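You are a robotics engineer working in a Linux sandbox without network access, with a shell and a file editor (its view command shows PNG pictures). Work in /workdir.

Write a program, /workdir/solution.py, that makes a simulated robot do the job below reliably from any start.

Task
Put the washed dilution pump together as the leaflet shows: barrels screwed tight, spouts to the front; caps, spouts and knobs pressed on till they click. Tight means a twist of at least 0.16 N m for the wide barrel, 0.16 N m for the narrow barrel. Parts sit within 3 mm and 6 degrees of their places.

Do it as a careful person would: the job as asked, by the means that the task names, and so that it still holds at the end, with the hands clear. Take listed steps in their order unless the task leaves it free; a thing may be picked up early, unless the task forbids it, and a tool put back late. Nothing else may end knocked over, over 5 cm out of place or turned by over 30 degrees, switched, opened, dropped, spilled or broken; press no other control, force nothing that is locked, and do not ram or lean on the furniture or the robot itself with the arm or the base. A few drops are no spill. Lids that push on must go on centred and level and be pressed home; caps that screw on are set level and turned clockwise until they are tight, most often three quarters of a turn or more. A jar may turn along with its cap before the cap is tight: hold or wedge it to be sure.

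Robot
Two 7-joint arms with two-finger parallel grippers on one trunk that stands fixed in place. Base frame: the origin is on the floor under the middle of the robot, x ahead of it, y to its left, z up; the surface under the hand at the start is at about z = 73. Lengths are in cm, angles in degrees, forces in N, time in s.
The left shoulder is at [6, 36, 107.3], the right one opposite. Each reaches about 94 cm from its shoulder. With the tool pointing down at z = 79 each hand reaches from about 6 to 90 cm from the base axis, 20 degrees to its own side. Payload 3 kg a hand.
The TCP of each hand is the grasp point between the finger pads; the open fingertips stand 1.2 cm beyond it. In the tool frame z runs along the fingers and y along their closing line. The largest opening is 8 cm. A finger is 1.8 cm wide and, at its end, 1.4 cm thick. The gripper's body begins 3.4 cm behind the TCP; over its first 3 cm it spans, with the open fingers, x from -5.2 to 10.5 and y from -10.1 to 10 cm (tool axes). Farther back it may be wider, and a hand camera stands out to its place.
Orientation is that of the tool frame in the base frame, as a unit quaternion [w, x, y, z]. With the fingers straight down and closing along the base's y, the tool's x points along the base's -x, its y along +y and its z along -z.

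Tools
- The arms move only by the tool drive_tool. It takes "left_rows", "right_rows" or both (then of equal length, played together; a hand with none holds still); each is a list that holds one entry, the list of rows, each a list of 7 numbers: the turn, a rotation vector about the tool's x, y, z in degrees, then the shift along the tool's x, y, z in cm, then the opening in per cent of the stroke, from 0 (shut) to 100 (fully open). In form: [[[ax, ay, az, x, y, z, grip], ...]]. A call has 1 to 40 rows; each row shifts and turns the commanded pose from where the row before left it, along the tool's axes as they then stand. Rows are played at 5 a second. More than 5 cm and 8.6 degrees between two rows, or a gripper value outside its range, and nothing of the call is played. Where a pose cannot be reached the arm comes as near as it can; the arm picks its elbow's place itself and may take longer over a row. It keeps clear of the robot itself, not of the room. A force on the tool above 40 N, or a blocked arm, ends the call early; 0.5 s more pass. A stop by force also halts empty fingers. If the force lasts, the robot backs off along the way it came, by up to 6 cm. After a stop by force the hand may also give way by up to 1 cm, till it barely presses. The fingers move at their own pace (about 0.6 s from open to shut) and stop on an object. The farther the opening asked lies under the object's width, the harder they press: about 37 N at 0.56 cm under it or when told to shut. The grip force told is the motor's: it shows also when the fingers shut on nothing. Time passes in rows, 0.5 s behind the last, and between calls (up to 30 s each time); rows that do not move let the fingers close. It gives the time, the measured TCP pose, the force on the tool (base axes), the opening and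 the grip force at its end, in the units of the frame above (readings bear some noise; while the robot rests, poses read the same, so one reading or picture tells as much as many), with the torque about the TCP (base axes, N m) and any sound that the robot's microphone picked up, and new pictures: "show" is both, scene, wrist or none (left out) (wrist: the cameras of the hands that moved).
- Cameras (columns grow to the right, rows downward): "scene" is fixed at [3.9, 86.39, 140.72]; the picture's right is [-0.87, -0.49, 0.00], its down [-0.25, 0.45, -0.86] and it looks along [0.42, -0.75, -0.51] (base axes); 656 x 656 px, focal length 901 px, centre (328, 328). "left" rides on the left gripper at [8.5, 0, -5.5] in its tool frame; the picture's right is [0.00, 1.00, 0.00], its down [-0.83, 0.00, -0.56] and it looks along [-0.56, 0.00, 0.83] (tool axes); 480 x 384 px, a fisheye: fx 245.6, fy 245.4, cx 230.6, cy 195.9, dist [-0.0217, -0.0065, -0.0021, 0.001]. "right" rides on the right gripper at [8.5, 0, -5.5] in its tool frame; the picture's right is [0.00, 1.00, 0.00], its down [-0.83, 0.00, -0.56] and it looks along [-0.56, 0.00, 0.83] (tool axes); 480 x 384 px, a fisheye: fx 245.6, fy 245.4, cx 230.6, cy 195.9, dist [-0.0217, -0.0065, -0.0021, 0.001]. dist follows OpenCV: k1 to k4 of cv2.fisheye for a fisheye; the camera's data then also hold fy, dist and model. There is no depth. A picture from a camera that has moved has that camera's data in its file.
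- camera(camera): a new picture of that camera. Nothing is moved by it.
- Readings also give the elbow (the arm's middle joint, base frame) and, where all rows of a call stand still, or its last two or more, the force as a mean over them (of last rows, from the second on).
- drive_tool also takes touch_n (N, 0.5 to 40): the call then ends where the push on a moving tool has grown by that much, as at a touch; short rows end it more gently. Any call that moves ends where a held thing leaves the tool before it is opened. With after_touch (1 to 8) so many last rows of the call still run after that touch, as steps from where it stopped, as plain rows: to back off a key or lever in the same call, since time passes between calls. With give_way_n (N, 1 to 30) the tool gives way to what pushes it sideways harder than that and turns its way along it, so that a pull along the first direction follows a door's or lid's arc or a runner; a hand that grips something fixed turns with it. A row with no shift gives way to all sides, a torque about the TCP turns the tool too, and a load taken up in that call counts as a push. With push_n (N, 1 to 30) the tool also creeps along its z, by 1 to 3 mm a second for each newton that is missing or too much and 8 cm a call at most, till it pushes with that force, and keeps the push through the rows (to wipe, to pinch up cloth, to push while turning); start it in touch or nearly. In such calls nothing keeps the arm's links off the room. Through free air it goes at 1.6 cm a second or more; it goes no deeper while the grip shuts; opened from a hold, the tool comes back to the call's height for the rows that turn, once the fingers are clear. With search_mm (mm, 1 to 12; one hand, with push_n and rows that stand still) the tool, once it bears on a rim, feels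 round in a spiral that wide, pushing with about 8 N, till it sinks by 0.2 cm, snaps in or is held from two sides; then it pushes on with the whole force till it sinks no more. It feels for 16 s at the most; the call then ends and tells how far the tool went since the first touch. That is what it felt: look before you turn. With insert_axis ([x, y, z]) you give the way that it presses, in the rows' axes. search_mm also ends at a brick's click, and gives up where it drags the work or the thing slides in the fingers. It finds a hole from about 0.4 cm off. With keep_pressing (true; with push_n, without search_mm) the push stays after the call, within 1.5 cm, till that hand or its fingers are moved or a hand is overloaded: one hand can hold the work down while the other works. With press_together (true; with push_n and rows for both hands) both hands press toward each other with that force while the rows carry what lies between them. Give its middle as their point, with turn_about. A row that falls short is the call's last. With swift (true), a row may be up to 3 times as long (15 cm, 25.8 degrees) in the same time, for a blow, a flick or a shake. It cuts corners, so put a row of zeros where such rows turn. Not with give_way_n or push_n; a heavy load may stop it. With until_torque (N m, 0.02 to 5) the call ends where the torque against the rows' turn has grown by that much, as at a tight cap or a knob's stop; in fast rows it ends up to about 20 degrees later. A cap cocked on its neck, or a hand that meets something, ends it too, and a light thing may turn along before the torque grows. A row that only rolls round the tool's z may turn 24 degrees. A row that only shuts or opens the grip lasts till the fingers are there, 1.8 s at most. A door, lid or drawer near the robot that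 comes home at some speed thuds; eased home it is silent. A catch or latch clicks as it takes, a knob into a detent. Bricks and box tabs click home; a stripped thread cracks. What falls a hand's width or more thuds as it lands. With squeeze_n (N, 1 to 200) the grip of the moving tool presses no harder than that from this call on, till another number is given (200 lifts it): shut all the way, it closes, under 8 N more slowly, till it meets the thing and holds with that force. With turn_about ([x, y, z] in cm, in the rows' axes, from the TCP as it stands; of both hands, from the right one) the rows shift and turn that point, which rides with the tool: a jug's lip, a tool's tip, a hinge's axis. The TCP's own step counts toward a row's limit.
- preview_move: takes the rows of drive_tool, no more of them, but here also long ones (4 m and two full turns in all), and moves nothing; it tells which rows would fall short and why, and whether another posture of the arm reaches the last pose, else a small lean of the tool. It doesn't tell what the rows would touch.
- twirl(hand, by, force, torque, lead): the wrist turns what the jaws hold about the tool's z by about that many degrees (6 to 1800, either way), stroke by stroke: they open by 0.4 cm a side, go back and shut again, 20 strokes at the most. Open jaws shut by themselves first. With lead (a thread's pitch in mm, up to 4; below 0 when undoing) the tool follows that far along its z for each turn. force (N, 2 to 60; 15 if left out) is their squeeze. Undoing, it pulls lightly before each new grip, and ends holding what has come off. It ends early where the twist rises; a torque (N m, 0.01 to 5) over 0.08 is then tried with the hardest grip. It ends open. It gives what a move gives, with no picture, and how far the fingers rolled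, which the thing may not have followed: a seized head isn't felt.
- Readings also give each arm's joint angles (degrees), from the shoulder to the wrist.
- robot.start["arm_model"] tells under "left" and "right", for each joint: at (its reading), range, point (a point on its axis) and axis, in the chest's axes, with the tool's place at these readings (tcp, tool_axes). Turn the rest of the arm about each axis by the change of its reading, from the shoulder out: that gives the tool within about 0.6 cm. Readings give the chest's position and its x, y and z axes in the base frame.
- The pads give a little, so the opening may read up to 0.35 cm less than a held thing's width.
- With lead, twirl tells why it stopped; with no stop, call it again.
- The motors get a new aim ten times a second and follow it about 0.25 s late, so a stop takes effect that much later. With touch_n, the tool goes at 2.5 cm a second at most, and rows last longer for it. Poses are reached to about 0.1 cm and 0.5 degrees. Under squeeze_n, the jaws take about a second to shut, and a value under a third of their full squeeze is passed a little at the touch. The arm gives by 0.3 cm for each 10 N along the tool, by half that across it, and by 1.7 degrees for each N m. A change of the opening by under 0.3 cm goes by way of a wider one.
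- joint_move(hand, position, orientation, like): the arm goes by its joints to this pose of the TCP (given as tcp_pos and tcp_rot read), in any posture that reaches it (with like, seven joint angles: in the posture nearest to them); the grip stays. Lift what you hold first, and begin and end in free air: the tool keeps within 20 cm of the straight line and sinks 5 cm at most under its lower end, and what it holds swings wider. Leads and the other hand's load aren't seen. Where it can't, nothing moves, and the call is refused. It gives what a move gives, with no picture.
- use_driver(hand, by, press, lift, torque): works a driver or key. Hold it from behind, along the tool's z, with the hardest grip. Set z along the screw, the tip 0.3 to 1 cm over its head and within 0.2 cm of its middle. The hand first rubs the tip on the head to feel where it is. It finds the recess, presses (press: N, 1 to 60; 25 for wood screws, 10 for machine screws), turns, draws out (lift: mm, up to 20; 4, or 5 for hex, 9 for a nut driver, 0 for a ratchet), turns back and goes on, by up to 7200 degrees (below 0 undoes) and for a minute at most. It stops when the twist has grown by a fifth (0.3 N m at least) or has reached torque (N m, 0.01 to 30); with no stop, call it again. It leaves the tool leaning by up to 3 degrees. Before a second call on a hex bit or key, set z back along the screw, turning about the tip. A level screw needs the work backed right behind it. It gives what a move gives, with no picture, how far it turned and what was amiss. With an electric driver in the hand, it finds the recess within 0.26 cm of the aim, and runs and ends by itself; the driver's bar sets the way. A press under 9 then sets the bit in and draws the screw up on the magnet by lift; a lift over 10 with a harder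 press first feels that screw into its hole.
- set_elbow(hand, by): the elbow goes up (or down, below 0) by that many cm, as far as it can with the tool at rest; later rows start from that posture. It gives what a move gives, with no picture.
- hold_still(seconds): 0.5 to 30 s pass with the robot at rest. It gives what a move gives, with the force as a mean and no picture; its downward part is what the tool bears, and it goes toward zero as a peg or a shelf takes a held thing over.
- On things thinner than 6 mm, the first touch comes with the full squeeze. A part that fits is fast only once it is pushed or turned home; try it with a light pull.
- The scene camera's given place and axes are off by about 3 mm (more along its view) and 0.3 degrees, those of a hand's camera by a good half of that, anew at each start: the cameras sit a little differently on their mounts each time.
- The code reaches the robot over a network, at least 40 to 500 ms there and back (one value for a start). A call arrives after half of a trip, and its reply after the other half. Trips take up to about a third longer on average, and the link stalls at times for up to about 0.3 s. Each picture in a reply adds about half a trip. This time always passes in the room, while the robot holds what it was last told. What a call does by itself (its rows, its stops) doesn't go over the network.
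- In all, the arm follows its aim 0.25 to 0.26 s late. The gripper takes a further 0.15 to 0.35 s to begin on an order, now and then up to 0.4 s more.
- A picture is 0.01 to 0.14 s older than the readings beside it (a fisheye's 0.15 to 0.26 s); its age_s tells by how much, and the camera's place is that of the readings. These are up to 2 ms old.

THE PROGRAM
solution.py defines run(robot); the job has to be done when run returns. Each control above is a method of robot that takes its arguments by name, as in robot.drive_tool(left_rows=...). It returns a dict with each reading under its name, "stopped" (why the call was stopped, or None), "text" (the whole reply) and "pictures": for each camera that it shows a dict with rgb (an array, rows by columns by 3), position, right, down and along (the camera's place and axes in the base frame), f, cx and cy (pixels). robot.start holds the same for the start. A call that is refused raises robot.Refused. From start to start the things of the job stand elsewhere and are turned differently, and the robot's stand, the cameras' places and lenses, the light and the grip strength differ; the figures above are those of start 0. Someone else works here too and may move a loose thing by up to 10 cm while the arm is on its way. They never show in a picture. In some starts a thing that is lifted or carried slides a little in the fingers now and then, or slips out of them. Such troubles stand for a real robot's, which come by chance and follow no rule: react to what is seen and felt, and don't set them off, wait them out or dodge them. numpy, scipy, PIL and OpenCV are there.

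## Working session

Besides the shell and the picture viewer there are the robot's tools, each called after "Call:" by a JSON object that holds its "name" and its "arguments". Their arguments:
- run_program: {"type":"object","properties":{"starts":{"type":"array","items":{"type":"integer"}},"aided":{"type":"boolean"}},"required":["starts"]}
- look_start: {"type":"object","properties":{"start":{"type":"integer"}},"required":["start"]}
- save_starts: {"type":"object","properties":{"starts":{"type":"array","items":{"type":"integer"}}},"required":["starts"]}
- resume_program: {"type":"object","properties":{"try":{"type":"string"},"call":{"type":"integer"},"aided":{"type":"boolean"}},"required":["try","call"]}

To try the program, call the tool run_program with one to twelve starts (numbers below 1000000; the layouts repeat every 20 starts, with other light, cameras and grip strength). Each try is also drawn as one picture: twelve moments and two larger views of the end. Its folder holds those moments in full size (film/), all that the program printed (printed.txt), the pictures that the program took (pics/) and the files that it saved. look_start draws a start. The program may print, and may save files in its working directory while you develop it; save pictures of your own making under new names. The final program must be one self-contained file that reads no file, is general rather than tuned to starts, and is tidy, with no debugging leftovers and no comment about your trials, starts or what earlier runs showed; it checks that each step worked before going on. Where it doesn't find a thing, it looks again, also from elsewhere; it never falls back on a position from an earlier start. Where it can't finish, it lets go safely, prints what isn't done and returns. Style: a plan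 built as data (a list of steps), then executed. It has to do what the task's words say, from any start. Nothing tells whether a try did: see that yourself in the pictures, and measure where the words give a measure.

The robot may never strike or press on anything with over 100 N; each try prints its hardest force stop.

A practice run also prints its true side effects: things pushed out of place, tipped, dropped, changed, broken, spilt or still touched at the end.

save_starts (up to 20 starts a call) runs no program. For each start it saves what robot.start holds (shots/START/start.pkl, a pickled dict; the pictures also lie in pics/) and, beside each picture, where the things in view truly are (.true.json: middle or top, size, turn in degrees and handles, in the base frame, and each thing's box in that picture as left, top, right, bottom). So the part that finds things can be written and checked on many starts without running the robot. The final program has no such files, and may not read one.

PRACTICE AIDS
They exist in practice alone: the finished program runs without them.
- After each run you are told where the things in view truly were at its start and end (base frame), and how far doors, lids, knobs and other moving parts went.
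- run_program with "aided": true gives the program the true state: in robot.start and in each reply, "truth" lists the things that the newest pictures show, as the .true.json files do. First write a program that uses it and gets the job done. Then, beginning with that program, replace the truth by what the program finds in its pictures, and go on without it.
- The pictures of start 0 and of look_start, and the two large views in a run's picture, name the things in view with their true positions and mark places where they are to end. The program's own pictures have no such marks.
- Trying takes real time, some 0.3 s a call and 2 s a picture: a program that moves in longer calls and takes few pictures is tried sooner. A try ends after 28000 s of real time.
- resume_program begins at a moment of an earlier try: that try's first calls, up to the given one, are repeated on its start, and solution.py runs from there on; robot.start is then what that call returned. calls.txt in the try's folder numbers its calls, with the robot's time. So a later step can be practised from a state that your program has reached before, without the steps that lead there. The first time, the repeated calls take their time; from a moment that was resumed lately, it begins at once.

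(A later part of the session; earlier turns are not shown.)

```bash
cd /workdir; cat src/d_*; cat dev/new.py
```

```text
# ----------------------------------------------------------------------------- finding things

class Sheet:
    """A level raster over part of the table, onto which pictures are laid as if seen from above."""

    def __init__(self, low, high, pitch=0.25):
        self.low, self.pitch = np.asarray(low, float)[:2], pitch
        self.cells = np.ceil(np.asarray(high, float)[:2] - self.low).astype(int)

    def place(self, index):
        return self.low + (np.asarray(index) + 0.5) * self.pitch

    @property
    def places(self):
        return self.place(grid(*[np.arange(round(n / self.pitch)) for n in self.cells]))

    def lay(self, view, image, z, slant=1.7):
        """The image as it falls on the level z, and how much each cell of it is worth."""
        points = grid(*[a + 0.5 + np.arange(n) for a, n in zip(self.low, self.cells)], [z])
        pixels = view.project(points)
        worth = view.sees(points, pixels) * ramp(length(points - view.eye) / (view.eye[2] - z), slant, 1.2)
        fine = [cv2.resize(a.reshape(*self.cells, -1).astype(np.float32), None, fx=1 / self.pitch, fy=1 / self.pitch)
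                for a in (pixels, worth)]
        return cv2.remap(image, fine[0], None, cv2.INTER_LINEAR, borderMode=cv2.BORDER_REPLICATE), fine[1]

    def blend(self, views, image_of, z, response=lambda laid: laid):
        total, weight = 0.0, 0.0
        for view in views:
            laid, worth = self.lay(view, image_of(view), z)
            total, weight = total + response(laid) * worth, weight + worth
        return total, weight

    def peaks(self, score, apart, count):
        size = 2 * round(apart / self.pitch) + 1
        index = np.argwhere((score == cv2.dilate(score, np.ones((size, size), np.uint8))) & (score > 0))
        index = index[np.argsort(-score[tuple(index.T)])[:count]]
        return [(float(score[tuple(i)]), self.place(i)) for i in index]

    def rectangles(self, views, paint, size, z, count):
        """The likeliest poses of a rectangle of paint that lies on the level z."""
        total, weight = self.blend(views, lambda view: view.paint(paint), z, lambda laid: np.array(gradients(blur(laid, 1.3))))
        slope = total[::-1] / (weight + 0.3)
        slope /= np.sqrt(np.sum(slope ** 2, 0) + 0.03 ** 2)
        half = np.array([*size, 0]) / 2
        sides = [(side * half * out + t * along, -side * out) for out, along in ((X, Y), (Y, X)) for side in (1, -1)
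                 for t in steps_between(-half @ along, half @ along, length(half) / 12)]
        found = []
        for rot in turn(Z, np.arange(0, 180, 3)):
            score = self.correlate(slope, *np.moveaxis(np.array(sides) @ rot.T, 1, 0))
            found += [(s, pose_of((*at, z), rot)) for s, at in self.peaks(score, 5, count)]
        return distinct(found, 5)[:count]

    def correlate(self, layers, offsets, weights):
        """For each cell, the weighted mean of the layers at these offsets from it."""
        pad = int(length(offsets).max() / self.pitch) + 2
        padded, score = np.pad(layers, ((0, 0), (pad, pad), (pad, pad))), np.zeros(layers.shape[1:], np.float32)
        for (i, j), parts in zip(pad + np.rint(offsets[:, :2] / self.pitch).astype(int), weights):
            for part, window in zip(parts, padded[:, i:i + score.shape[0], j:j + score.shape[1]]):
                cv2.scaleAdd(window, part, score, score)
        return score / len(offsets)

    def tubes(self, views, shape, z, count):
        """The likeliest poses of a thin bright tube of this shape that lies flat on the level z."""
        def ridge(laid):
            xx, yy, xy = (cv2.Sobel(blur(laid, 0.2 / self.pitch), -1, *order) / self.pitch ** 2 for order in ((0, 2), (2, 0), (1, 1)))
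            return np.array([xx - yy, 2 * xy]) * (xx + yy < 0)

        total, weight = self.blend(views, lambda view: view.paint("white"), z, ridge)
        lines = total / (weight + 0.3)
        lines /= np.sqrt(np.sum(lines ** 2, 0) + 4 ** 2)
        centres, tangents, radii = shape.spine
        found = []
        for rot in np.concatenate([turn(Z, np.arange(0, 360, 6)) @ turn(X, side) for side in (90, -90)]):
            score = self.correlate(lines, centres[radii < 0.3] @ rot.T, bearing(2 * heading(tangents[radii < 0.3] @ rot.T)))
            found += [(s, pose_of((*at, z), rot)) for s, at in self.peaks(score, 3, count)]
        return distinct(sorted(found, key=lambda item: -item[0])[:20 * count], 1.5)[:count]

    def blobs(self, views, paint, radius, z, count):
        """The likeliest places of a round patch of paint, or of a glint, on the level z."""
        def patch(laid):
            sigma = radius / self.pitch
            return np.tanh(2.5 * (blur(laid, 0.55 * sigma) - blur(laid, 1.4 * sigma)))

        def glint(laid):
            soft = blur(laid, 1.0)
            xx, yy, xy = (cv2.Sobel(soft, -1, *order) / 4 for order in ((2, 0), (0, 2), (1, 1)))
            round_top = -(xx + yy) / 2 - np.hypot((xx - yy) / 2, xy)
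            return cv2.dilate(np.tanh(25 * round_top.clip(0)), np.ones((3, 3), np.uint8))

        total, weight = self.blend(views, lambda view: view.paint("white" if paint == "glint" else paint), z,
                                   glint if paint == "glint" else patch)
        return self.peaks(blur(total / (weight + 0.7), 0.8), max(radius, 0.75), count)


def distinct(found, apart):
    """Scored poses, best first, without those that lie close to a better one."""
    kept = []
    for score, pose in sorted(found, key=lambda item: -item[0]):
        if all(length(pose[:3, 3] - other[:3, 3]) > apart for _, other in kept):
            kept.append((score, pose))
    return kept


def best_views(views, point, count=5):
    return sorted((view for view in views if view.sees(point)), key=lambda view: length(view.eye - point))[:count]


def scan(shape, poses, shifts, views):
    """Slides each pose over the shifts and gives its best place, with how well the edges agree there."""
    found = []
    for pose in poses:
        middle, total, count = carry(pose, shape.middle), np.zeros(len(shifts)), 0.0
        for view in views:
            points, pixels, normals, slope, paints = view.trace(shape, pose, coarse=2.0)
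            seen = view.sees(points, pixels)
            if seen.sum() > 4:
                offsets = (view.project(middle + shifts) - view.project(middle)).astype(np.float32)
                sigma = 1.0 if length(slope).mean() < 11 else 1.8
                weight = np.where(paints[seen] == "", 0.6, 1.0) / len(points)
                total += view.agreement(pixels[seen].astype(np.float32) + offsets[:, None], normals[seen], paints[seen], sigma) @ weight
                count += weight.sum()
        found.append((total.max() / max(count, 0.3), shifted(pose, shifts[total.argmax()])))
    return sorted(found, key=lambda item: -item[0])


def shine(view, shape, pose):
    """From 0 to 1: does a ball there show a glint on a plain body?"""
    middle = carry(pose, shape.middle)
    disc = grid(*[np.linspace(-0.8, 0.8, 17)] * 2, [0])
    disc = disc[length(disc) < 0.81] @ swing(Z, unit(view.eye - middle)).T * shape.height / 2
    light = sample(view.paint("white"), view.project(middle + disc))
    return ramp(light.max() - np.percentile(light, 60), 0.1, 0.4)


def likeness(shape, pose, views, paint):
    """How closely the silhouette of a small thing of one paint runs along that paint's border, and covers it."""
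    middle, both, either, snug = carry(pose, shape.middle), 0, 0, [0.0]
    disc = grid(*[np.linspace(-1, 1, 41)] * 2, [0])
    disc = disc[length(disc) < 1] * (shape.reach + 0.3)
    for view in views:
        points, pixels, normals, _, paints = view.trace(shape, pose)
        border = view.sees(points, pixels) & (paints != "")
        if border.sum() > 4:
            offset, weight = view.nearest_edges(pixels[border], normals[border], paints[border], 3)
            snug += list(weight * np.exp(-0.5 * (offset / 0.8) ** 2))
            points = middle + disc @ swing(Z, unit(view.eye - middle)).T
            covered = np.isfinite(shape.meet(carry(inverse(pose), view.eye), unit(points - view.eye) @ pose[:3, :3]))
            painted = sample(view.paint(paint), view.project(points)) > 0.6
            both, either = both + np.sum(covered & painted), either + np.sum(covered | painted)
    return np.mean(snug) + 2 * both / max(either, 1)


def hole_agrees(shape, pose, views):
    """From -1 to 1: do the end faces that the views look at show a hole, or none, as the shape has them?"""
    total = 0.0
    for view in views:
        for z, facing in ((0, -1), (shape.height, 1)):
            light = sample(view.paint("white"), view.project(carry(pose, np.vstack([z * Z, circle(0.5, z, 0.2)[0]]))))
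            hole = 2 * ramp(np.median(light[1:]) - light[0], 0.1, 0.4) - 1
            squarely = ramp(facing * pose[:3, 2] @ unit(view.eye - pose[:3, 3]), 0.3, 0.6)
            total += squarely * hole * (1 if facing == shape.holes[0][4] else -1)
    return np.clip(total, -1, 1)


def bright_sheet(poses, views):
    """For each pose of the leaflet, from -1 to 1: is it brighter just inside its outline than just outside?"""
    rim = np.array([(0, y, 0) for y in range(-20, 21, 4)] + [(0, y, z) for y in (-21, 21) for z in range(1, 29, 4)], float)
    inward = np.where(rim[:, 2:] == 0, Z, -np.sign(rim[:, 1:2]) * Y)
    total = count = 1e-6
    for view in views:
        points = [carry(poses @ LEAFLET.pieces[0].at, rim + side * inward) for side in (1.2, -1.2)]
        pixels = [view.project(p) for p in points]
        inner, outer = (sample(blur(view.paint("white"), 1.5), p) for p in pixels)
        seen = view.sees(points[0], pixels[0]) & view.sees(points[1], pixels[1])
        total, count = total + np.sum(seen * np.tanh(2 * (inner - outer)), 1), count + seen.sum(1)
    return total / np.maximum(count, 60)


def flanks(shape, poses, views):
    """For many poses at once: how well the pictures show both straight flanks of the shape's round pieces."""
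    centres, tangents, radii = shape.spine
    points, ahead = carry(poses, centres), carry(poses, centres + 0.1 * tangents)
    total = count = np.zeros(len(poses))
    for view in views:
        pixels, scale = view.project(points), view.camera.focal[0] / length(points - view.eye)
        step = view.project(ahead) - pixels
        normals = unit(step)[..., ::-1] * (1, -1)
        wanted, aside = bearing(2 * heading(normals))[..., :2], normals * (radii * scale)[..., None]
        found = np.minimum(*[np.sum(wanted * sample(view.edge_field("", 2.0), pixels + side * aside), -1) for side in (1, -1)])
        weight = view.sees(points, pixels) * ramp(length(step) / scale, 0, 0.1)
        total, count = total + np.sum(weight * found, 1), count + weight.sum(1)
    return total / np.maximum(count, 0.8 * len(radii) * max(len(views), 2))


def proven(kind, found, views, count):
    """The best of some scored guesses, fitted and scored anew."""
    poses = []
    for _, pose in sorted(found, key=lambda item: -item[0])[:count]:
        near = best_views(views, carry(pose, kind.shape.middle))
        if near:
            pose = fit(kind.shape, pose, near, (0.3, 0.3, 0.3, 5, 5, 10), windows=(3, 2, 1.5))
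            poses.append((kind.proof(pose, near), pose))
    return poses


def hunt(kind, sheet, views, floor, lies, allowed, floor_at, clues=40):
    """Scored poses of a kind of part that rests, in one of the given ways, on about this floor within the sheet."""
    paint, radius, _ = kind.mark
    lifts = np.array([0, 0.4, 0.8, 1.3])
    across = np.linspace(-1, 1, 2 * int(4 * radius + 2) + 1) * (radius + 0.5)
    found = []
    for lie in lies:
        attitudes = kind.attitudes(lie)
        level = carry(kind.resting(attitudes[0], (floor + 0.4) * Z), kind.mark[2] * Z)[2]
        spots = [[spot for spot in (np.array([*place, z]) for _, place in sheet.blobs(views, paint, radius, z, 150)) if allowed(spot)]
                 for z in ((level, level + 1.4) if kind.shape is BAR else (level,))]
        if kind.shape is BAR:
            pairs = [(j, a, b) for holes in spots for j, b in enumerate(holes) for a in holes[:j] if abs(length(a - b) - 9) < 0.5]
            guesses = [[pose_of((a + b) / 2 - 1.2 * Z, turn(Z, heading(a - b)))] for _, a, b in sorted(pairs, key=lambda pair: pair[0])]
        else:
            guesses = [[kind.resting(rot, np.array([*spot[:2], floor_at(spot)])) for rot in attitudes]
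                       for spot in spots[0][:max(4, clues // len(attitudes))]]
        for poses in guesses[:4 * clues]:
            near = best_views(views, carry(poses[0], kind.shape.middle), 4)
            found += scan(kind.shape, poses, grid(across, across, lifts), near)[:1]
    return proven(kind, found, views, 14 if kind.is_ball else 6)


def rummage(kind, sheet, views, floor, allowed):
    """Scored poses of a long part that lies or leans in any way: turned every way about each likely patch of its paint."""
    paint, radius, height = kind.mark
    spots = [(score, pose_of((*place, z))) for z in floor + np.arange(0.7, 5, 0.7) for score, place in sheet.blobs(views, paint, radius, z, 25)]
    spots = [spot[:3, 3] for _, spot in distinct([item for item in spots if allowed(item[1][:3, 3])], 0.5)[:30]]
    rots, near = kind.any_attitude, np.linspace(-0.6, 0.6, 7)
    depths = kind.shape.lowest(pose_of(-height * rots[..., 2], rots))
    found = []
    for spot in spots:
        resting = rots[np.abs(spot[2] + depths - floor - 0.7) < 1.3]
        if len(resting):
            poses = pose_of(spot - height * resting[..., 2], resting)
            scores = flanks(kind.shape, poses, best_views(views, spot, 3))
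            found += [(scores[k], poses[k]) for k in np.argsort(-scores)[:4]]
    found = sorted(found, key=lambda item: -item[0])[:40]
    if kind.shape is SPOUT:
        found += sheet.tubes(views, SPOUT, floor + 0.45, 12)
    found = [scan(kind.shape, [pose], grid(near, near, near), best_views(views, pose[:3, 3], 4))[0] for _, pose in found]
    return proven(kind, found, views, 10)


def open_ground(view, mats):
    """The pixels that show plain stretches of table or mat, and those of blue cloth: nothing stands before them."""
    light = view.rgb.mean(2)
    beyond_hand = cv2.resize(view.depth, light.shape[::-1], interpolation=cv2.INTER_NEAREST) > 100
    detail = length(view.rgb - blur(view.rgb, 2.0)) / (blur(light, 3.0) + 15)
    labels, _ = ndimage.label(ndimage.binary_opening((blur(detail, 1.0) < 0.07) & beyond_hand, np.ones((3, 3))))
    size, light_of, mat_of, blue_of = (np.bincount(labels.ravel(), image.ravel()) for image in (
        np.ones_like(light), light, silhouette(view, mats), view.paint("blue")))
    dark = light_of < 2.0 * np.percentile(light[beyond_hand], 15) * size
    cloth = blue_of > np.maximum(0.8 * size, 900)
    ground = (size > 250) & (dark | (mat_of > 0.9 * size)) & ~cloth
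    return [ndimage.binary_dilation(which[labels] & (labels > 0), iterations=2) for which in (ground, cloth)]


def silhouette(view, solids):
    """The pixels that known things cover."""
    mask = np.zeros(view.pixels.shape[:2], np.uint8)
    for shape, pose in solids:
        for piece in shape.pieces:
            points = carry(pose @ piece.at, piece.skin(1.0))
            if view.sees(points).any():
                cv2.fillConvexPoly(mask, cv2.convexHull(np.rint(view.project(points)).astype(np.int32)), 1)
    return cv2.dilate(mask, np.ones((7, 7), np.uint8)).astype(np.float32)


def carve(sheet, views, solids, mats, table):
    """How high unknown things stand over each cell: up to there, the views find no open ground behind it."""
    votes = {}
    for view in views:
        known = silhouette(view, solids)
        ground, cloth = open_ground(view, mats)
        votes[view] = [np.float32((1 - known) * (1 - 4 * free) - 0.3 * known) for free in (ground, ground | cloth)]
    heights = evidence = best = np.float32(0)
    for z in np.concatenate([np.arange(0.5, 6, 0.5), np.arange(6, 30)]):
        for view in views:
            laid, worth = sheet.lay(view, votes[view][int(z > 2)], table + z, slant=4)
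            evidence = evidence + laid * worth
        evidence = evidence - 0.7
        heights, best = np.where(evidence > best, z, heights), np.maximum(evidence, best)
    return table + heights

@functools.lru_cache(maxsize=14)
def thin_edges(self):
    gx, gy = np.array(gradients(self.rgb)) / (blur(self.rgb.mean(2), 2) + 15)[..., None]
    xx, yy, xy = (gx * gx).mean(2), (gy * gy).mean(2), (gx * gy).mean(2)
    power, angle = xx + yy, np.arctan2(2 * xy, xx - yy) / 2
    here, step = np.dstack(np.indices(power.shape)[::-1]), np.dstack([np.cos(angle), np.sin(angle)])
    crest = (power >= sample(power, here + step)) & (power > sample(power, here - step))
    return np.dstack([xx - yy, 2 * xy, power]) * (crest / (power + FLOOR ** 2) / np.abs(step).max(2))[..., None]
FLOOR=0.025
View.thin_edges=thin_edges
def line_field(self, name, sigma):
    edges = self.thin_edges() * self.unexplained[..., None]
    slope = np.dstack(gradients(blur(self.paint(name or 'white'), 1.0)))
    field = np.dstack([edges[..., :2], slope * (edges[..., 2] / np.hypot(length(slope), 0.015))[..., None]])
    field = blur(np.float32(field), sigma) * 2.5 * sigma
    pairs = field.reshape(*field.shape[:2], 2, 2)
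    return (pairs / np.maximum(length(pairs), 1)[..., None]).reshape(field.shape)
View.line_field=line_field

def glance(shape, poses, views, sigma, detail=False):
    """For many poses at once: how well the pictures' edges bear out the shape's outline."""
    directions, points, across, painted = shape.sketches
    total = count = np.zeros(len(poses)); per=[]
    for view in views:
        local = inverse(view.pose) @ poses
        nearest = directions.query(unit(inverse(local)[:, :3, 3] - shape.middle))[1]
        local = np.float32(local)
        rots = np.swapaxes(local[:, :3, :3], 1, 2)
        spots, out = points[nearest] @ rots + local[:, None, :3, 3], across[nearest] @ rots
        far, pixels = length(spots), view.camera.project(spots)
        nx, ny = (out[..., k] - out[..., 2] * spots[..., k] / (far + spots[..., 2]) for k in (0, 1))
        a, b, c, d = np.moveaxis(sample(view.line_field(shape.paint, sigma), pixels), -1, 0)
        cosine, sine = nx * nx - ny * ny, 2 * nx * ny
        agree = np.where(painted[nearest] & SIGNED(shape), c * nx + d * ny, a * cosine + b * sine)
        weight = 1 / np.maximum(1 + OPT['bal'] * sum(part * part.mean(1, keepdims=True) for part in (cosine, sine)), OPT['min'])
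        weight /= weight.sum(1, keepdims=True)
        column, row = np.moveaxis(np.clip(np.rint(pixels), 0, view.camera.size - 1).astype(int) // 2, -1, 0)
        weight *= far < view.depth[row, column]
        total, count = total + np.sum(agree * weight, 1), count + np.maximum(weight.sum(1), 0.7); per.append((agree,weight))
    return per if detail else total / np.maximum(count, 1e-6)
OPT=dict(bal=1.5,min=.45)
SIGNED=lambda shape: shape is not SPOUT

def anneal(shape, poses, views, cost, rng=np.random.default_rng(0)):
    """Lets many rough poses climb onto the edges, dropping the poorer ones on the way; gives the best."""
    for sigma, count, tries in ((2.5, 400, 16), (2.5, 200, 16), (1.7, 120, 24), (1.7, 60, 24), (1.0, 30, 40), (1.0, 15, 40)):
        scores = np.concatenate([glance(shape, some, views, sigma) - cost(some) for some in np.array_split(poses, len(poses) // 2000 + 1)])
        order = np.argsort(-scores)[:8 * count]
        marks = carry(poses[order], shape.middle + np.eye(4, 3, -1)[[0,3] if ROUNDS[shape] else [0,1,3]] * shape.reach).reshape(len(order), -1)
        poses = poses[order[np.sort(np.unique(np.rint(marks / 0.6), axis=0, return_index=True)[1])[:count]]]
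        size = 0.12 * sigma * rng.random((len(poses), tries, 1)) * (np.arange(tries) > 0)[:, None]
        pivots = shape.skin[rng.integers(len(shape.skin), size=size.shape[:2])]
        rots = turn(size * rng.normal(size=pivots.shape) * 60 / np.maximum(np.sort(shape.half)[-1], 1))
        trials = poses[:, None] @ pose_of(pivots + size * rng.normal(size=pivots.shape), rots) @ pose_of(-pivots)
        flat = trials.reshape(-1, 4, 4)
        scores = (glance(shape, flat, views, sigma) - cost(flat)).reshape(len(poses), tries)
        poses = trials[np.arange(len(poses)), scores.argmax(1)]
    return poses[np.argsort(-scores.max(1))]
Shape.corners=functools.cached_property(lambda s: s.hull[np.unique((all_round(25)@s.hull.T).argmax(1))]); Shape.corners.__set_name__(Shape,'corners')
KINDS=[v for v in list(globals().values()) if isinstance(v,Kind)]
ROUNDS={k.shape:k.spins==ROUND for k in KINDS}
def attitudes(apart,spins=(0,)):
    return (swing(Z, all_round(apart))[:, None] @ turn(Z, spins)).reshape(-1, 3, 3)
def flat(*rots,pitch=7): return (turn(Z,np.arange(0,360,pitch))[:,None]@np.array(rots)).reshape(-1,3,3)
MARKS={}
for k in KINDS:
    p,r,h=k.mark
    if k.is_ball: MARKS[k]=[(p,r,pose_of(-h*Z)[None])]
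    elif k.spins==ROUND: MARKS[k]=[(p,r,pose_of(rot=attitudes(7 if k.is_long else 18))@pose_of(-h*Z))]
for k in KINDS:
    p,r,h=k.mark
    if r>1.1:
        off=grid(*[np.arange(-4,5)*.6]*2,[0]); off=off[length(off)<r+.3]
        rots=np.concatenate([k.attitudes(lie)[::1 if abs(lie[1])>30 else 3] for lie in (0*Z,*k.lies)])
        more=(pose_of(off)[:,None]@pose_of(rot=rots)@pose_of(-h*Z)).reshape(-1,4,4)
        MARKS[k]=[(p,r,np.concatenate([MARKS[k][0][2],more]))]
MARKS[SPOUT_KIND]=[('dark',.75,pose_of(rot=attitudes(14,np.arange(0,360,18)))@pose_of(-2*Z)),
  ('white',.3,(pose_of(rot=flat(turn(X,90),turn(X,-90),pitch=10))[:,None]@pose_of(-np.array([(0,0,4),(0,0,5),(.3,0,6),(1.2,0,6.3),(2.1,0,6.3),(3,0,6.3),(3.95,0,6),(4.25,0,5)]))).reshape(-1,4,4))]
rolls=[turn(Y,p)@turn(X,r) for r in (0,30,55,90,-55,-30) for p in (0,9,-9)]
MARKS[BAR_KIND]=[('dark',.4,pose_of(rot=flat(*rolls,pitch=4))@pose_of((-4.5,0,-.8))),
  ('dark',.9,(pose_of(rot=flat(*rolls[::3],pitch=5))[:,None]@pose_of([(-x,0,-.4) for x in (.6,1.8,3,4.2,5.4,6.6)])).reshape(-1,4,4))]
def rummage2(W, kind, sheet, views, allowed, cost):
    guesses=[]
    for paint,radius,poses in MARKS[kind]:
        heights=-kind.shape.lowest(poses); clues=int(np.clip(OPT['budget']/len(poses),8,60))
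        for z in W.table+np.arange(heights.min(),12,.6):
            spots=np.array([(*place,z) for _,place in sheet.blobs(views,paint,radius,z,150)]).reshape(-1,3)
            low=W.floor(spots,-1); high=support(W,spots); n=0
            for spot,a,b in zip(spots,low,high):
                ok=(z-heights>a-.45)&(z-heights<b+1.2)&(heights<5)
                if ok.any() and n<clues and allowed(spot):
                    guesses.append(shifted(poses[ok],spot)); n+=1
    if not guesses: return []
    OPT['n']=sum(map(len,guesses))
    return anneal(kind.shape,np.concatenate(guesses),views,cost)
OPT['budget']=20000
def support(W,spots):
    over=np.abs(carry(inverse(W.base),spots)[:,:2])
    cells=((spots[:,:2]-W.ground.low)/W.ground.pitch).astype(int).clip(0,np.array(W.heights.shape)-1)
    return np.maximum.reduce([W.floor(spots,1),W.table+5*(over<(6.5,10)).all(1),np.minimum(W.heights[tuple(cells.T)],W.table+2.5)])
View.unexplained=np.ones((384,480),np.float32)
def explain(view,things,leaflet):
    mask=np.ones(view.pixels.shape[:2],np.float32)
    for shape,pose in things:
        points,pixels,*_=view.trace(shape,pose,.25)
        pixels=np.rint(pixels[view.sees(points,pixels)]).astype(int)
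        for p in pixels: cv2.circle(mask,tuple(p.tolist()),2,OPT['known'],-1)
    if leaflet is not None: mask*=1-(1-OPT['known'])*silhouette(view,[(LEAFLET,leaflet)])
    view.unexplained=mask; View.line_field.cache_clear()
OPT['known']=.3
def search(W,kind,centre,span,views):
    extent=span+max(0,kind.shape.reach-2.5); sheet=Sheet(centre-extent,centre+extent,.125 if extent<7 else .25)
    near_base=BASE.distance(carry(inverse(W.base),centre[None]))[0]<span
    def cost(poses):
        points=carry(poses,kind.shape.corners); gap=(points[...,2]-W.floor(points,-.3)).min(-1) if len(poses)<1500 or 1 else 0
        return .3*(-gap-.1).clip(0)+.06*ramp(gap,.2,.5)+(0 if OPT.get('not') is None else 1.*(length(carry(poses,kind.shape.middle)-OPT['not'])<kind.shape.reach+1.5))
    out=[]
    for v in views: explain(v,W.solids()+W.mats,W.leaflet)
    for pose in rummage2(W,kind,sheet,views,lambda spot: W.vacant(spot,depth=.2),cost)[:8]:
        pose=fit(kind.shape,pose,views,(.3,.3,.3,5,5,5),windows=(2,1.5,1.5))
        out.append((float(glance(kind.shape,pose[None],views,1.0)[0]-cost(pose[None])[0]),pose))
    return sorted(out,key=lambda a:-a[0])
```

```bash
cd /workdir; cat src/e_* src/g_*
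```

```text
# ----------------------------------------------------------------------------- the parts

WIDEST = 7.8
ROUND = tuple(range(0, 360, 15))
DOWN = np.diag([-1.0, 1.0, -1.0])
FROM_ABOVE = (0, 15, -15, 30, -30, 45, -45, 60, -60)
FROM_BELOW = (75, -75, 90, -90, 105, -105, 120, -120, 135, -135, 150, -150, 165, -165, 180)


@dataclass(eq=False)
class Grip:
    """A way to hold a part: the tool's pose in the part's frame, the width there, and the line that the pads meet."""
    tool: np.ndarray
    width: float
    line: np.ndarray
    cost: float
    spins: tuple = ()       # the part's turns about its z that it serves, if not all those of its kind

    @property
    def opening(self):
        return min(self.width + 1.3, WIDEST)


def grips(width, low, high, height, pitches=FROM_ABOVE, cost=0.0, sides=(0,), x=0.0):
    line = np.linspace((x, 0, low), (x, 0, high), 7)
    return [Grip(pose_of((x, 0, height), turn(Z, side) @ DOWN @ turn(Y, pitch)), width, line, cost + min(abs(pitch), 90) / 15)
            for side in sides for pitch in pitches]


def pinches(shape, pose):
    """Grips with a level closing line, from any side, on a part that lies so: good enough to fetch it into the open."""
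    points = carry(pose, np.concatenate([carry(piece.at, piece.skin(0.25)) for piece in shape.pieces]))
    centre = points[length(points - points.mean(0)).argmin()] if shape.reach > 3.5 else points.mean(0)
    found = []
    for yaw in ROUND:
        upright = pose_of((*centre[:2], max(centre[2], points[:, 2].min() + 1.3)), turn(Z, yaw) @ DOWN)
        local = carry(inverse(upright), points)
        local = local[(np.abs(local[:, 0]) < 0.9) & (np.abs(local[:, 2] - 0.2) < 0.95)]
        if len(local):
            a, b = (local[np.abs(local[:, 1] - side) < 0.06].mean(0) for side in (local[:, 1].min(), local[:, 1].max()))
            if angle_between(b - a, Y) < 25:
                contact = inverse(pose) @ upright @ pose_of((a + b) / 2)
                found += [Grip(contact @ pose_of(rot=turn(Y, pitch)), np.ptp(local[:, 1]), contact[None, :3, 3], 6 + abs(pitch) / 15, (0,))
                          for pitch in (0, 15, -15, 30, 45)]
    return found


@dataclass(eq=False)
class Kind:
    """What is known of a kind of part. Its frame stands on its foot, with z up as it sits in the pump."""
    name: str
    shape: Shape
    mark: tuple             # paint, radius and height of the patch by which it is spotted
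    grips: list
    lies: tuple = ()        # rotation vectors of the ways it can come to rest, other than upright
    spins: tuple = ROUND    # turns about its z that make no difference to it

    @property
    def is_ball(self):
        return isinstance(self.shape.pieces[0], Ball)

    @property
    def is_stubby(self):
        """Small and round, with a hole in one end only."""
        return self.shape.reach < 1.7 and not self.is_ball

    @property
    def is_long(self):
        return self.shape.height > 5

    def resting(self, rot, place):
        """Its pose when it rests, turned so, with its patch over a place on the floor."""
        below = (rot @ (self.mark[2] * Z)) * (1, 1, 0) + (self.shape.skin @ rot[2]).min() * Z
        return pose_of(place - below, rot)

    def attitudes(self, lie):
        rot = turn(lie)
        if self.spins == ROUND and abs(rot[2, 2]) > 0.999:
            return rot[None]
        return turn(Z, np.arange(0, 360, 30 if self.shape.reach < 3.5 else 12)) @ rot

    def any_attitude(self):
        apart, spins = (6, [0]) if self.spins == ROUND else (13, range(0, 360, 15))
        return np.concatenate([turn(Z, yaw) @ turn(Y, tilt) @ turn(Z, spins) for tilt in steps_between(0, 180, apart)
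                               for yaw in steps_between(0, 360, apart / np.sin(np.radians(tilt)))])

    def squared(self, pose):
        """The same pose of a round part, spun so that its y axis is level."""
        if self.is_ball:
            return pose_of(carry(pose, self.shape.middle) - self.shape.middle)
        if self.spins != ROUND:
            return pose
        return pose_of(pose[:3, 3], turn(Z, heading(pose[:3, 2])) @ turn(Y, tilt_of(pose)))

    def topples_to(self, tilt):
        """The tilt at which it comes to rest when it is let go at this tilt."""
        heights = -self.shape.lowest(pose_of(rot=turn(Y, np.arange(0, 181, 2))) @ pose_of(-self.shape.skin.mean(0)))
        index = round(min(tilt, 180) / 2)
        while True:
            first = max(index - 2, 0)
            lowest = first + heights[first:index + 3].argmin()
            if lowest == index:
                return 2 * index
            index = lowest

    def likeliest_attitude(self, pose, views):
        """For a part that looks nearly alike from all sides: the attitude, in the same place, that fits its silhouette best."""
        rots = np.concatenate([self.attitudes(lie) for lie in (0 * Z, *self.lies)])
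        poses = [fit(self.shape, guess, views, (0.3, 0.3, 0.3, 3, 3, 10), windows=(3, 2, 1.5))
                 for guess in pose_of(carry(pose, self.shape.middle) - rots @ self.shape.middle, rots)]
        return max(poses, key=lambda pose: likeness(self.shape, pose, views, self.mark[0]) + 0.1 * hole_agrees(self.shape, pose, views))

    def proof(self, pose, views):
        """How well the pictures bear out that such a part is there."""
        score = match(self.shape, pose, views, 0.2 if self.shape is BAR else 0.6)
        if self.is_ball:
            score += 0.5 * np.median([shine(view, self.shape, pose) for view in views]) - 0.35
        return score


def tipped(*degrees):
    return tuple(angle * Y for angle in degrees)


def ball_kind(name, radius):
    return Kind(name, Shape([Ball(radius)], pitch=radius / 6), ("glint", 0.3, 1.7 * radius),
                grips(2 * radius, radius, radius, radius + 0.45))


def cage_kind(paint, skirt, flange, lies):
    return Kind(f"{paint} cage", cage_shape(skirt, flange, paint), (paint, flange, 1.5),
                grips(1.2, 1.6, 2.7, 3.05) + grips(2 * flange, 1.2, 1.5, 1.75, FROM_ABOVE + FROM_BELOW[:4], cost=3)
                + grips(2 * flange, 1.2, 1.5, 1.35, FROM_BELOW, cost=3), lies)


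def barrel_kind(name, paint, collar, radius):
    return Kind(name, barrel_shape(collar, radius, paint), (paint, min(collar, 2.0), 1.3),
                grips(2 * radius, 5.5, 8.5, 7.5) + grips(2 * collar, 0, 1.7, 0.85, FROM_BELOW), tipped(18, 92, 180))


def plunger_kind(name, radius, lying):
    return Kind(name, plunger_shape(radius), ("white", radius, 1.4),
                grips(0.9, 5.5, 7.5, 7.35, FROM_ABOVE + FROM_BELOW[:4]), tipped(18, lying))


def cap_kind(paint, radius):
    return Kind(f"{paint} cap", cap_shape(radius, paint), (paint, radius, 1.0),
                grips(2 * radius, 0, 1.3, 1.3) + grips(2 * radius, 0, 1.3, 0.65, FROM_BELOW), tipped(18, 90, 180))


def spout_grips():
    """At the bend; else by the nut from the side, or on the level stretch with the hand rolled about it."""
    level = np.linspace((1.5, 0, 6.3), (2.7, 0, 6.3), 3)
    rolled = [Grip(pose_of((2.1, 0, 6.3), turn(X, roll) @ turn(Z, side) @ DOWN @ turn(Y, pitch)), 0.5, level, 6 + abs(roll) / 15)
              for side in (0, 180) for roll in (0, 20, -20, 35, -35, 50, -50) for pitch in (0, 20, -20, 40, -40)]
    return (grips(0.5, 4.2, 6.0, 5.9, FROM_ABOVE + (8, -8, 22, -22), sides=(0, 180), x=0.3) + rolled
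            + grips(1.46, 1.15, 3.0, 2.7, (45, -45, 60, -60, 75, -75, 90, -90), cost=3, sides=(90, 270, 120, 240, 60, 300)))


def bar_grips():
    """Across it, best at its middle; failing that, with the hand rolled about it."""
    square = [grip for x in range(-5, 6) for grip in grips(2.4, 0, 0.8, 1.0, FROM_ABOVE[:4], cost=0.8 * abs(x), x=x)]
    return square + [replace(grip, tool=turned(grip.tool, turn(X, roll), 0.4 * Z), width=2.5, cost=grip.cost + 10)
                     for grip in square[::4] for roll in (14, -14)]


LARGE_BALL, SMALL_BALL = ball_kind("large ball", 0.9), ball_kind("small ball", 0.6)
BLUE_CAGE = cage_kind("blue", 0.88, 1.55, tipped(18, 58, 128, 180))
ORANGE_CAGE = cage_kind("orange", 0.58, 1.05, tipped(68, 108, 180))
WIDE_BARREL = barrel_kind("wide barrel", "blue", 2.7, 2.42)
NARROW_BARREL = barrel_kind("narrow barrel", "orange", 1.8, 1.45)
WIDE_PLUNGER, NARROW_PLUNGER = plunger_kind("wide plunger", 2.0, 102), plunger_kind("narrow plunger", 1.15, 96)
BLUE_CAP, ORANGE_CAP = cap_kind("blue", 2.7), cap_kind("orange", 1.8)
SPOUT_KIND = Kind("spout", SPOUT, ("dark", 0.75, 2.0), spout_grips(), (90 * X, -90 * X), spins=(0,))
BAR_KIND = Kind("handle bar", BAR, ("dark", 0.4, 0.8), bar_grips(), spins=(0, 180))
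KNOB_KIND = Kind("knob", KNOB, ("red", 1.0, 1.3), grips(2.1, 1.0, 1.7, 1.7, FROM_ABOVE + FROM_BELOW), tipped(83, 140, 180))


@dataclass(eq=False)
class Part:
    kind: Kind
    pose: np.ndarray = None         # None while it is held or lost
    last_seen: np.ndarray = None
    fitted: bool = False
    dropped: bool = False
    searches: int = 0
    misses: list = field(default_factory=list)      # tool poses from which it was not got

    @property
    def middle(self):
        return carry(self.pose, self.kind.shape.middle)

    def unseen_end(self, views):
        """A stubby part's ends are told apart by the hole; gives the way its upper end faces, if no view looks at that."""
        end = self.pose[:3, 2] * np.sign(self.pose[2, 2])
        return end if self.kind.is_stubby and all(angle_between(view.eye - self.middle, end) > 55 for view in views) else None


# ----------------------------------------------------------------------------- what stands on the table

TABLE = 73.0
WORK_AREA = (22, -56), (100, 58)
SURE = 0.36


class World:
    """The pump's base, the mats, the parts, and the heights of everything else."""

    def __init__(self, plan):
        self.plan, self.parts = plan, [Part(step.kind) for step in plan]
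        self.base, self.table, self.mats, self.leaflet = None, TABLE, [], None
        self.ground = Sheet((20, -62), (108, 62), 0.5)
        self.heights, self.clutter = None, np.zeros((0, 3))
        self.mirages = []           # places at which a kind of part was looked for in vain

    def solids(self, without=()):
        return [(BASE, self.base)] + [(part.kind.shape, part.pose) for part in self.parts
                                      if part.pose is not None and part not in without]

    def obstacles(self, without=(), bold=0):
        """Points on everything that stands on the table. The map of unknown things errs large; bold trims it."""
        clutter = self.clutter
        if bold:
            clutter = self.surface(ndimage.grey_erosion(np.where(self.heights > self.table + 3.5, self.heights, self.table), bold))
        points = np.concatenate([clutter - 0.4 * Z] + [carry(pose, shape.skin) for shape, pose in self.solids(without)])
        return points[points[:, 2] > self.table + 0.3]

    def floor(self, points, margin=0.0):
        level = np.full(points.shape[:-1], self.table)
        for _, pose in self.mats:
            level[(np.abs(carry(inverse(pose), points)[..., :2]) < np.array([9, 15]) + margin).all(-1)] = self.table + 0.8
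        return level

    def over_floor(self, shape, poses, margin=0.3):
        points = carry(poses, shape.skin)
        return (points[..., 2] - self.floor(points, margin)).min(-1)

    def vacant(self, points, without=(), depth=0.0):
        """Whether these points lie outside all known things."""
        points = np.atleast_2d(points)
        return all(shape.distance(carry(inverse(pose), points)).min() > -depth for shape, pose in self.solids(without)
                   if length(points[0] - carry(pose, shape.middle)) < shape.reach + 10)

    def find_base(self, views):
        found = []
        for _, plate in Sheet(*WORK_AREA).rectangles(views, "white", (13, 21.8), TABLE + 1.4, 2):
            for side in (0, 180):
                near = best_views(views, plate[:3, 3], 6)
                pose = fit(BASE, plate @ pose_of(-1.4 * Z, turn(Z, side)), near, LEVEL)
                found.append((match(BASE, pose, near), pose))
        score, pose = max(found, key=lambda item: item[0], default=(0, None))
        if score < 0.42:
            raise Trouble("the pump's base is not to be seen")
        self.move_base(pose)

    def find_mats(self, views):
        self.mats = [(MAT, fit(MAT, shifted(top, -0.8 * Z), views, LEVEL, windows=(4, 2, 1.5)))
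                     for score, top in Sheet(*WORK_AREA).rectangles(views, "white", (18, 30), self.table + 0.8, 2) if score > 0.7]

    def calibrate(self, views):
        """Finds the base's place and how the cameras sit on their mounts, together."""
        start = shifted(self.base, (TABLE - self.base[2, 3]) * Z)
        self.move_base(fit(BASE, start, views, (2, 2, 0.05, 0.01, 0.01, 10), calibrate=True))
        self.table = self.base[2, 3]

    def move_base(self, pose):
        for part in self.parts:
            if part.fitted:
                part.pose = pose @ inverse(self.base) @ part.pose
        self.base = pose

    def follow_base(self, views):
        """Checks that the base is where it was, or near; it is loose on the table."""
        pose = fit(BASE, self.base, views, (0.5, 0.5, 0.01, 0.01, 0.01, 3), windows=(7, 5, 3, 2, 1.5))
        score = match(BASE, pose, views)
        if score > 0.25 and score > match(BASE, self.base, views) + 0.08:
            self.move_base(pose)
        return score > 0.25

    def seated(self, step, view):
        """Whether the view shows the step's part in its place."""
        pose = fit(step.kind.shape, self.base @ step.home, [view], (0.08, 0.08, 0.08, 1, 1, 2), windows=(3, 2, 1.5))
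        return step.kind.proof(pose, [view]) > step.clearness

    def open_steps(self, kind, point, within):
        """The steps yet to be done with this kind of part whose place lies under or over the point."""
        taken = [part.middle for part in self.parts if part.fitted and part.kind is kind]
        middles = {step: carry(self.base @ step.home, kind.shape.middle) for step in self.plan if step.kind is kind}
        return [step for step, middle in middles.items()
                if length((middle - point)[:2]) < within and all(length(middle - other) > 1 for other in taken)]

    def is_home(self, step, part):
        return length(part.middle - carry(self.base @ step.home, part.kind.shape.middle)) < 0.35 and tilt_of(part.pose) < 8

    def candidates(self, kind, sheet, views, lies, raised=0.0):
        def allowed(spot):
            return (length(spot - self.base[:3, 3]) < 62 and self.vacant(spot, depth=-0.25) and not (kind.is_ball and self.buried(spot))
                    and (self.leaflet is None or not self.under_leaflet(spot)[2])
                    and not any(k is kind and length(spot - at) < 2 for k, at in self.mirages))

        found = hunt(kind, sheet, views, self.table + raised, lies, allowed, lambda spot: self.floor(spot[None], -1.0)[0] + raised)
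        found = [item for item in found if self.plausible(kind, item[1])]
        if kind.is_long and len(lies) > 1 and all(score < 0.6 for score, _ in found):
            found += [item for item in rummage(kind, sheet, views, self.table + raised, allowed) if self.plausible(kind, item[1])]
        return sorted(found, key=lambda item: -item[0])

    def buried(self, point):
        tall = self.clutter[self.clutter[:, 2] > self.table + 5]
        return np.sum(length(tall[:, :2] - point[:2]) < 0.8) > 1

    def plausible(self, kind, pose):
        """A loose part neither sinks into anything nor floats, unless it has entered its place."""
        foot = carry(inverse(self.base), kind.squared(pose)[:3, 3])
        if any(length(foot[:2] - step.place) < 0.6 and step.seat - 0.6 < foot[2] < step.mouth and tilt_of(kind.squared(pose)) < 20
               for step in self.open_steps(kind, pose[:3, 3], 3)):
            return True
        skin, middle = carry(pose, kind.shape.skin), carry(pose, kind.shape.middle)
        on_base = BASE.distance(carry(inverse(self.base), skin)).min() < 0.6
        others = np.concatenate([carry(at, np.vstack([shape.skin, shape.middle])) for shape, at in self.solids()])
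        return (self.table - 0.7 < skin[:, 2].min() and (on_base or skin[:, 2].min() < self.table + 2.6)
                and self.vacant(skin, depth=0.4) and self.vacant(middle) and kind.shape.gaps(pose[None], others, 0)[0] > -0.4)

    def put(self, part, pose):
        """Notes where a part is, and strikes what had been mapped there as something unknown."""
        part.pose = part.kind.squared(pose)
        part.last_seen = part.middle
        if self.heights is not None:
            tops = np.column_stack([self.ground.places, self.heights.ravel()])
            covered = part.kind.shape.distance(carry(inverse(part.pose), tops)) < 1.5
            self.set_heights(np.where(covered.reshape(self.heights.shape), self.table, self.heights))

    def refit(self, kind, pose, views, spread=1.0):
        """Fits a loose part to the views, without letting it sink into what it rests on."""
        pose = fit(kind.shape, pose, views, spread * np.array([0.5, 0.5, 0.5, 10, 10, 20]))
        gap = self.over_floor(kind.shape, pose, -0.5)
        if gap < -0.1 or kind.is_ball and gap < 0.35:
            pose = fit(kind.shape, shifted(pose, -gap * Z), views, (0.3, 0.3, 0.005, 3, 3, 5), windows=(3, 2, 1.5))
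        return pose

    def recognise(self, part, views, span, guess=None):
        """Finds the part, however it lies, in close views of the place where it was last seen."""
        part.pose, centre = None, part.last_seen
        twin = next((p for p in self.parts if p is not part and p.kind.is_ball and part.kind.is_ball and not p.fitted), None)
        extent = span + max(0.0, part.kind.shape.reach - 2.5)
        sheet = Sheet(centre - extent, centre + extent, 0.125 if extent < 7 else 0.25)
        near_base = BASE.distance(carry(inverse(self.base), centre[None]))[0] < span
        guesses = [(part.kind, self.base @ step.home) for step in self.open_steps(part.kind, centre, 1.5)]
        guesses += [(part.kind, guess)] if guess is not None else []
        for kind in [part.kind] + ([twin.kind] if twin else []):
            for raised in (0.0, 5.0)[:1 + int(near_base and span > 6)]:
                guesses += [(kind, pose) for _, pose in self.candidates(kind, sheet, views, [0 * Z, *kind.lies], raised)[:4]]
        poses = [(kind, self.refit(kind, pose, views)) for kind, pose in guesses]
        found = [(kind.proof(pose, views), kind, pose) for kind, pose in poses]
        found = [item for item in found if item[0] > SURE and self.plausible(*item[1:])]
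        if part.kind.is_stubby:
            found = [(score + 0.1 * hole_agrees(kind.shape, pose, views), kind, pose) for score, kind, pose in found]
        if found:
            _, kind, pose = max(found, key=lambda item: item[0] - 0.004 * length(item[2][:2, 3] - centre[:2]))
            if kind is KNOB_KIND:
                pose = self.refit(kind, kind.likeliest_attitude(pose, views), views, 0.5)
            if kind is not part.kind:
                part.last_seen = centre if twin.pose is None else twin.last_seen
            self.put(part if kind is part.kind else twin, pose)
        return part.pose is not None

    def assign(self, kinds, sheet, views, least, upright=False):
        """Gives the lost parts of these kinds the best places that the pictures show, surest first."""
        lost = [part for part in self.parts if part.pose is None and part.kind in kinds]
        found = [(score, kind, pose) for kind in dict.fromkeys(part.kind for part in lost)
                 for score, pose in self.candidates(kind, sheet, views, [0 * Z] if upright else [0 * Z, *kind.lies])]
        for score, kind, pose in sorted(found, key=lambda item: -item[0]):
            part = next((part for part in lost if part.kind is kind and part.pose is None), None)
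            if part and score > least and self.plausible(kind, pose):
                self.put(part, pose)

    def survey(self, views):
        """Finds the base and all parts whose place is not known in views of the whole table."""
        if self.base is None:
            self.find_base(views)
            self.calibrate(views)
            self.find_mats(views)
            self.find_leaflet(views)
        elif not self.follow_base(best_views(views, self.base[:3, 3], 6)):
            self.find_base(views)
        sheet, kinds = Sheet(*WORK_AREA), [part.kind for part in self.parts if not part.kind.is_ball]
        self.assign(kinds, sheet, views, 0.43, upright=True)
        self.assign(kinds, sheet, views, 0.3)
        self.map_clutter(views)
        for kind in (LARGE_BALL, SMALL_BALL):
            self.assign([kind], sheet, views, 0.05)

    def find_leaflet(self, views):
        """The leaflet's foot lies on the border of something tall, and it faces the pump."""
        tall = ndimage.binary_opening(carve(self.ground, views, self.solids(), self.mats, self.table) > self.table + 8, iterations=8)
        border = (ndimage.binary_dilation(tall) & ~ndimage.binary_erosion(tall, iterations=5, border_value=1))[::3, ::3]
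        feet = np.insert(self.ground.place(3 * np.argwhere(border)), 2, self.table, 1)
        feet = feet[np.abs(feet[:, 1]) < 42]
        yaws = heading(feet - self.base[:3, 3])[:, None] + np.arange(-40, 41, 4)
        guesses = pose_of(feet[:, None], turn(Z, yaws)).reshape(-1, 4, 4)
        likely = distinct([(score, pose) for score, pose in zip(bright_sheet(guesses, views), guesses) if score > 0.2], 3)
        poses = []
        for _, guess in likely[:4]:
            slid = fit(LEAFLET, guess, views, LEVEL, windows=(10, 7, 5)) @ pose_of(np.outer(np.arange(-16, 16.1, 0.5), Y))
            poses.append(fit(LEAFLET, slid[bright_sheet(slid, views).argmax()], views, LEVEL, windows=(7, 5, 3, 2)))
        self.leaflet = max([(0.5, None)] + [(match(LEAFLET, pose, views), pose) for pose in poses], key=lambda item: item[0])[1]

    def under_leaflet(self, points, margin=0.0):
        """For each point: how far it lies behind the leaflet's foot and to its side, and whether the leaflet hides it."""
        x, y, _ = np.moveaxis(carry(inverse(self.leaflet), points), -1, 0)
        return x, np.abs(y), (np.abs(y) < 21 + margin * (1 + x / 4)) & (x > -margin) & (x < 20)

    def map_clutter(self, views):
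        heights = carve(self.ground, views, self.solids(), self.mats, self.table)
        places = np.column_stack([self.ground.places, heights.ravel()])
        if self.leaflet is not None:
            behind, aside, hidden = self.under_leaflet(places, 2.5)
            places[hidden, 2] = self.table + ((aside < 21.5) * ((behind + 0.5) * 1.73).clip(0, 26.6))[hidden]
        known = np.concatenate([carry(pose, shape.skin) for shape, pose in self.solids()])
        shaded = (self.floor(places, 1.5) > self.table) | (cKDTree(known[:, :2]).query(places[:, :2])[0] < 2.5)
        places[places[:, 2] < self.table + np.where(shaded, 5, 0.8), 2] = self.table
        heights = places[:, 2].reshape(heights.shape)
        self.set_heights(np.where(shaded.reshape(heights.shape), ndimage.grey_opening(heights, 7), ndimage.grey_opening(heights, 2)))

    def set_heights(self, heights):
        if self.heights is None or np.abs(heights - self.heights).max() > 0.2:
            self.heights = heights
            self.clutter = self.surface(cv2.dilate(heights, np.ones((2, 2), np.uint8), anchor=(0, 0))[::2, ::2], 2)

    def surface(self, tops, step=1):
        """Points on the tops and flanks of a height map, whose cells span so many cells of the ground's raster."""
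        feet = cv2.erode(tops, np.ones((3, 3), np.uint8))
        return np.array([(*self.ground.place(step * (cell + 0.5) - 0.5), z) for cell in np.argwhere(tops > self.table + 0.5)
                         for z in np.arange(tops[tuple(cell)], feet[tuple(cell)] - 0.1, -1.5)]).reshape(-1, 3)

    def free_spots(self):
        """Places on the bare table, with the free room round each."""
        places = np.column_stack([self.ground.places, self.heights.ravel()])
        taken = ((places[:, 2] > self.table + 0.3) | (self.floor(places) > self.table)).reshape(self.heights.shape)
        for shape, pose in self.solids():
            cells = ((carry(pose, shape.skin)[:, :2] - self.ground.low) / self.ground.pitch).astype(int)
            taken[tuple(cells.clip(0, np.array(taken.shape) - 1).T)] = True
        taken[:16] = True
        room = ndimage.distance_transform_edt(~taken) * self.ground.pitch
        return places.reshape(*room.shape, 3)[::4, ::4].reshape(-1, 3), room[::4, ::4].ravel()
```

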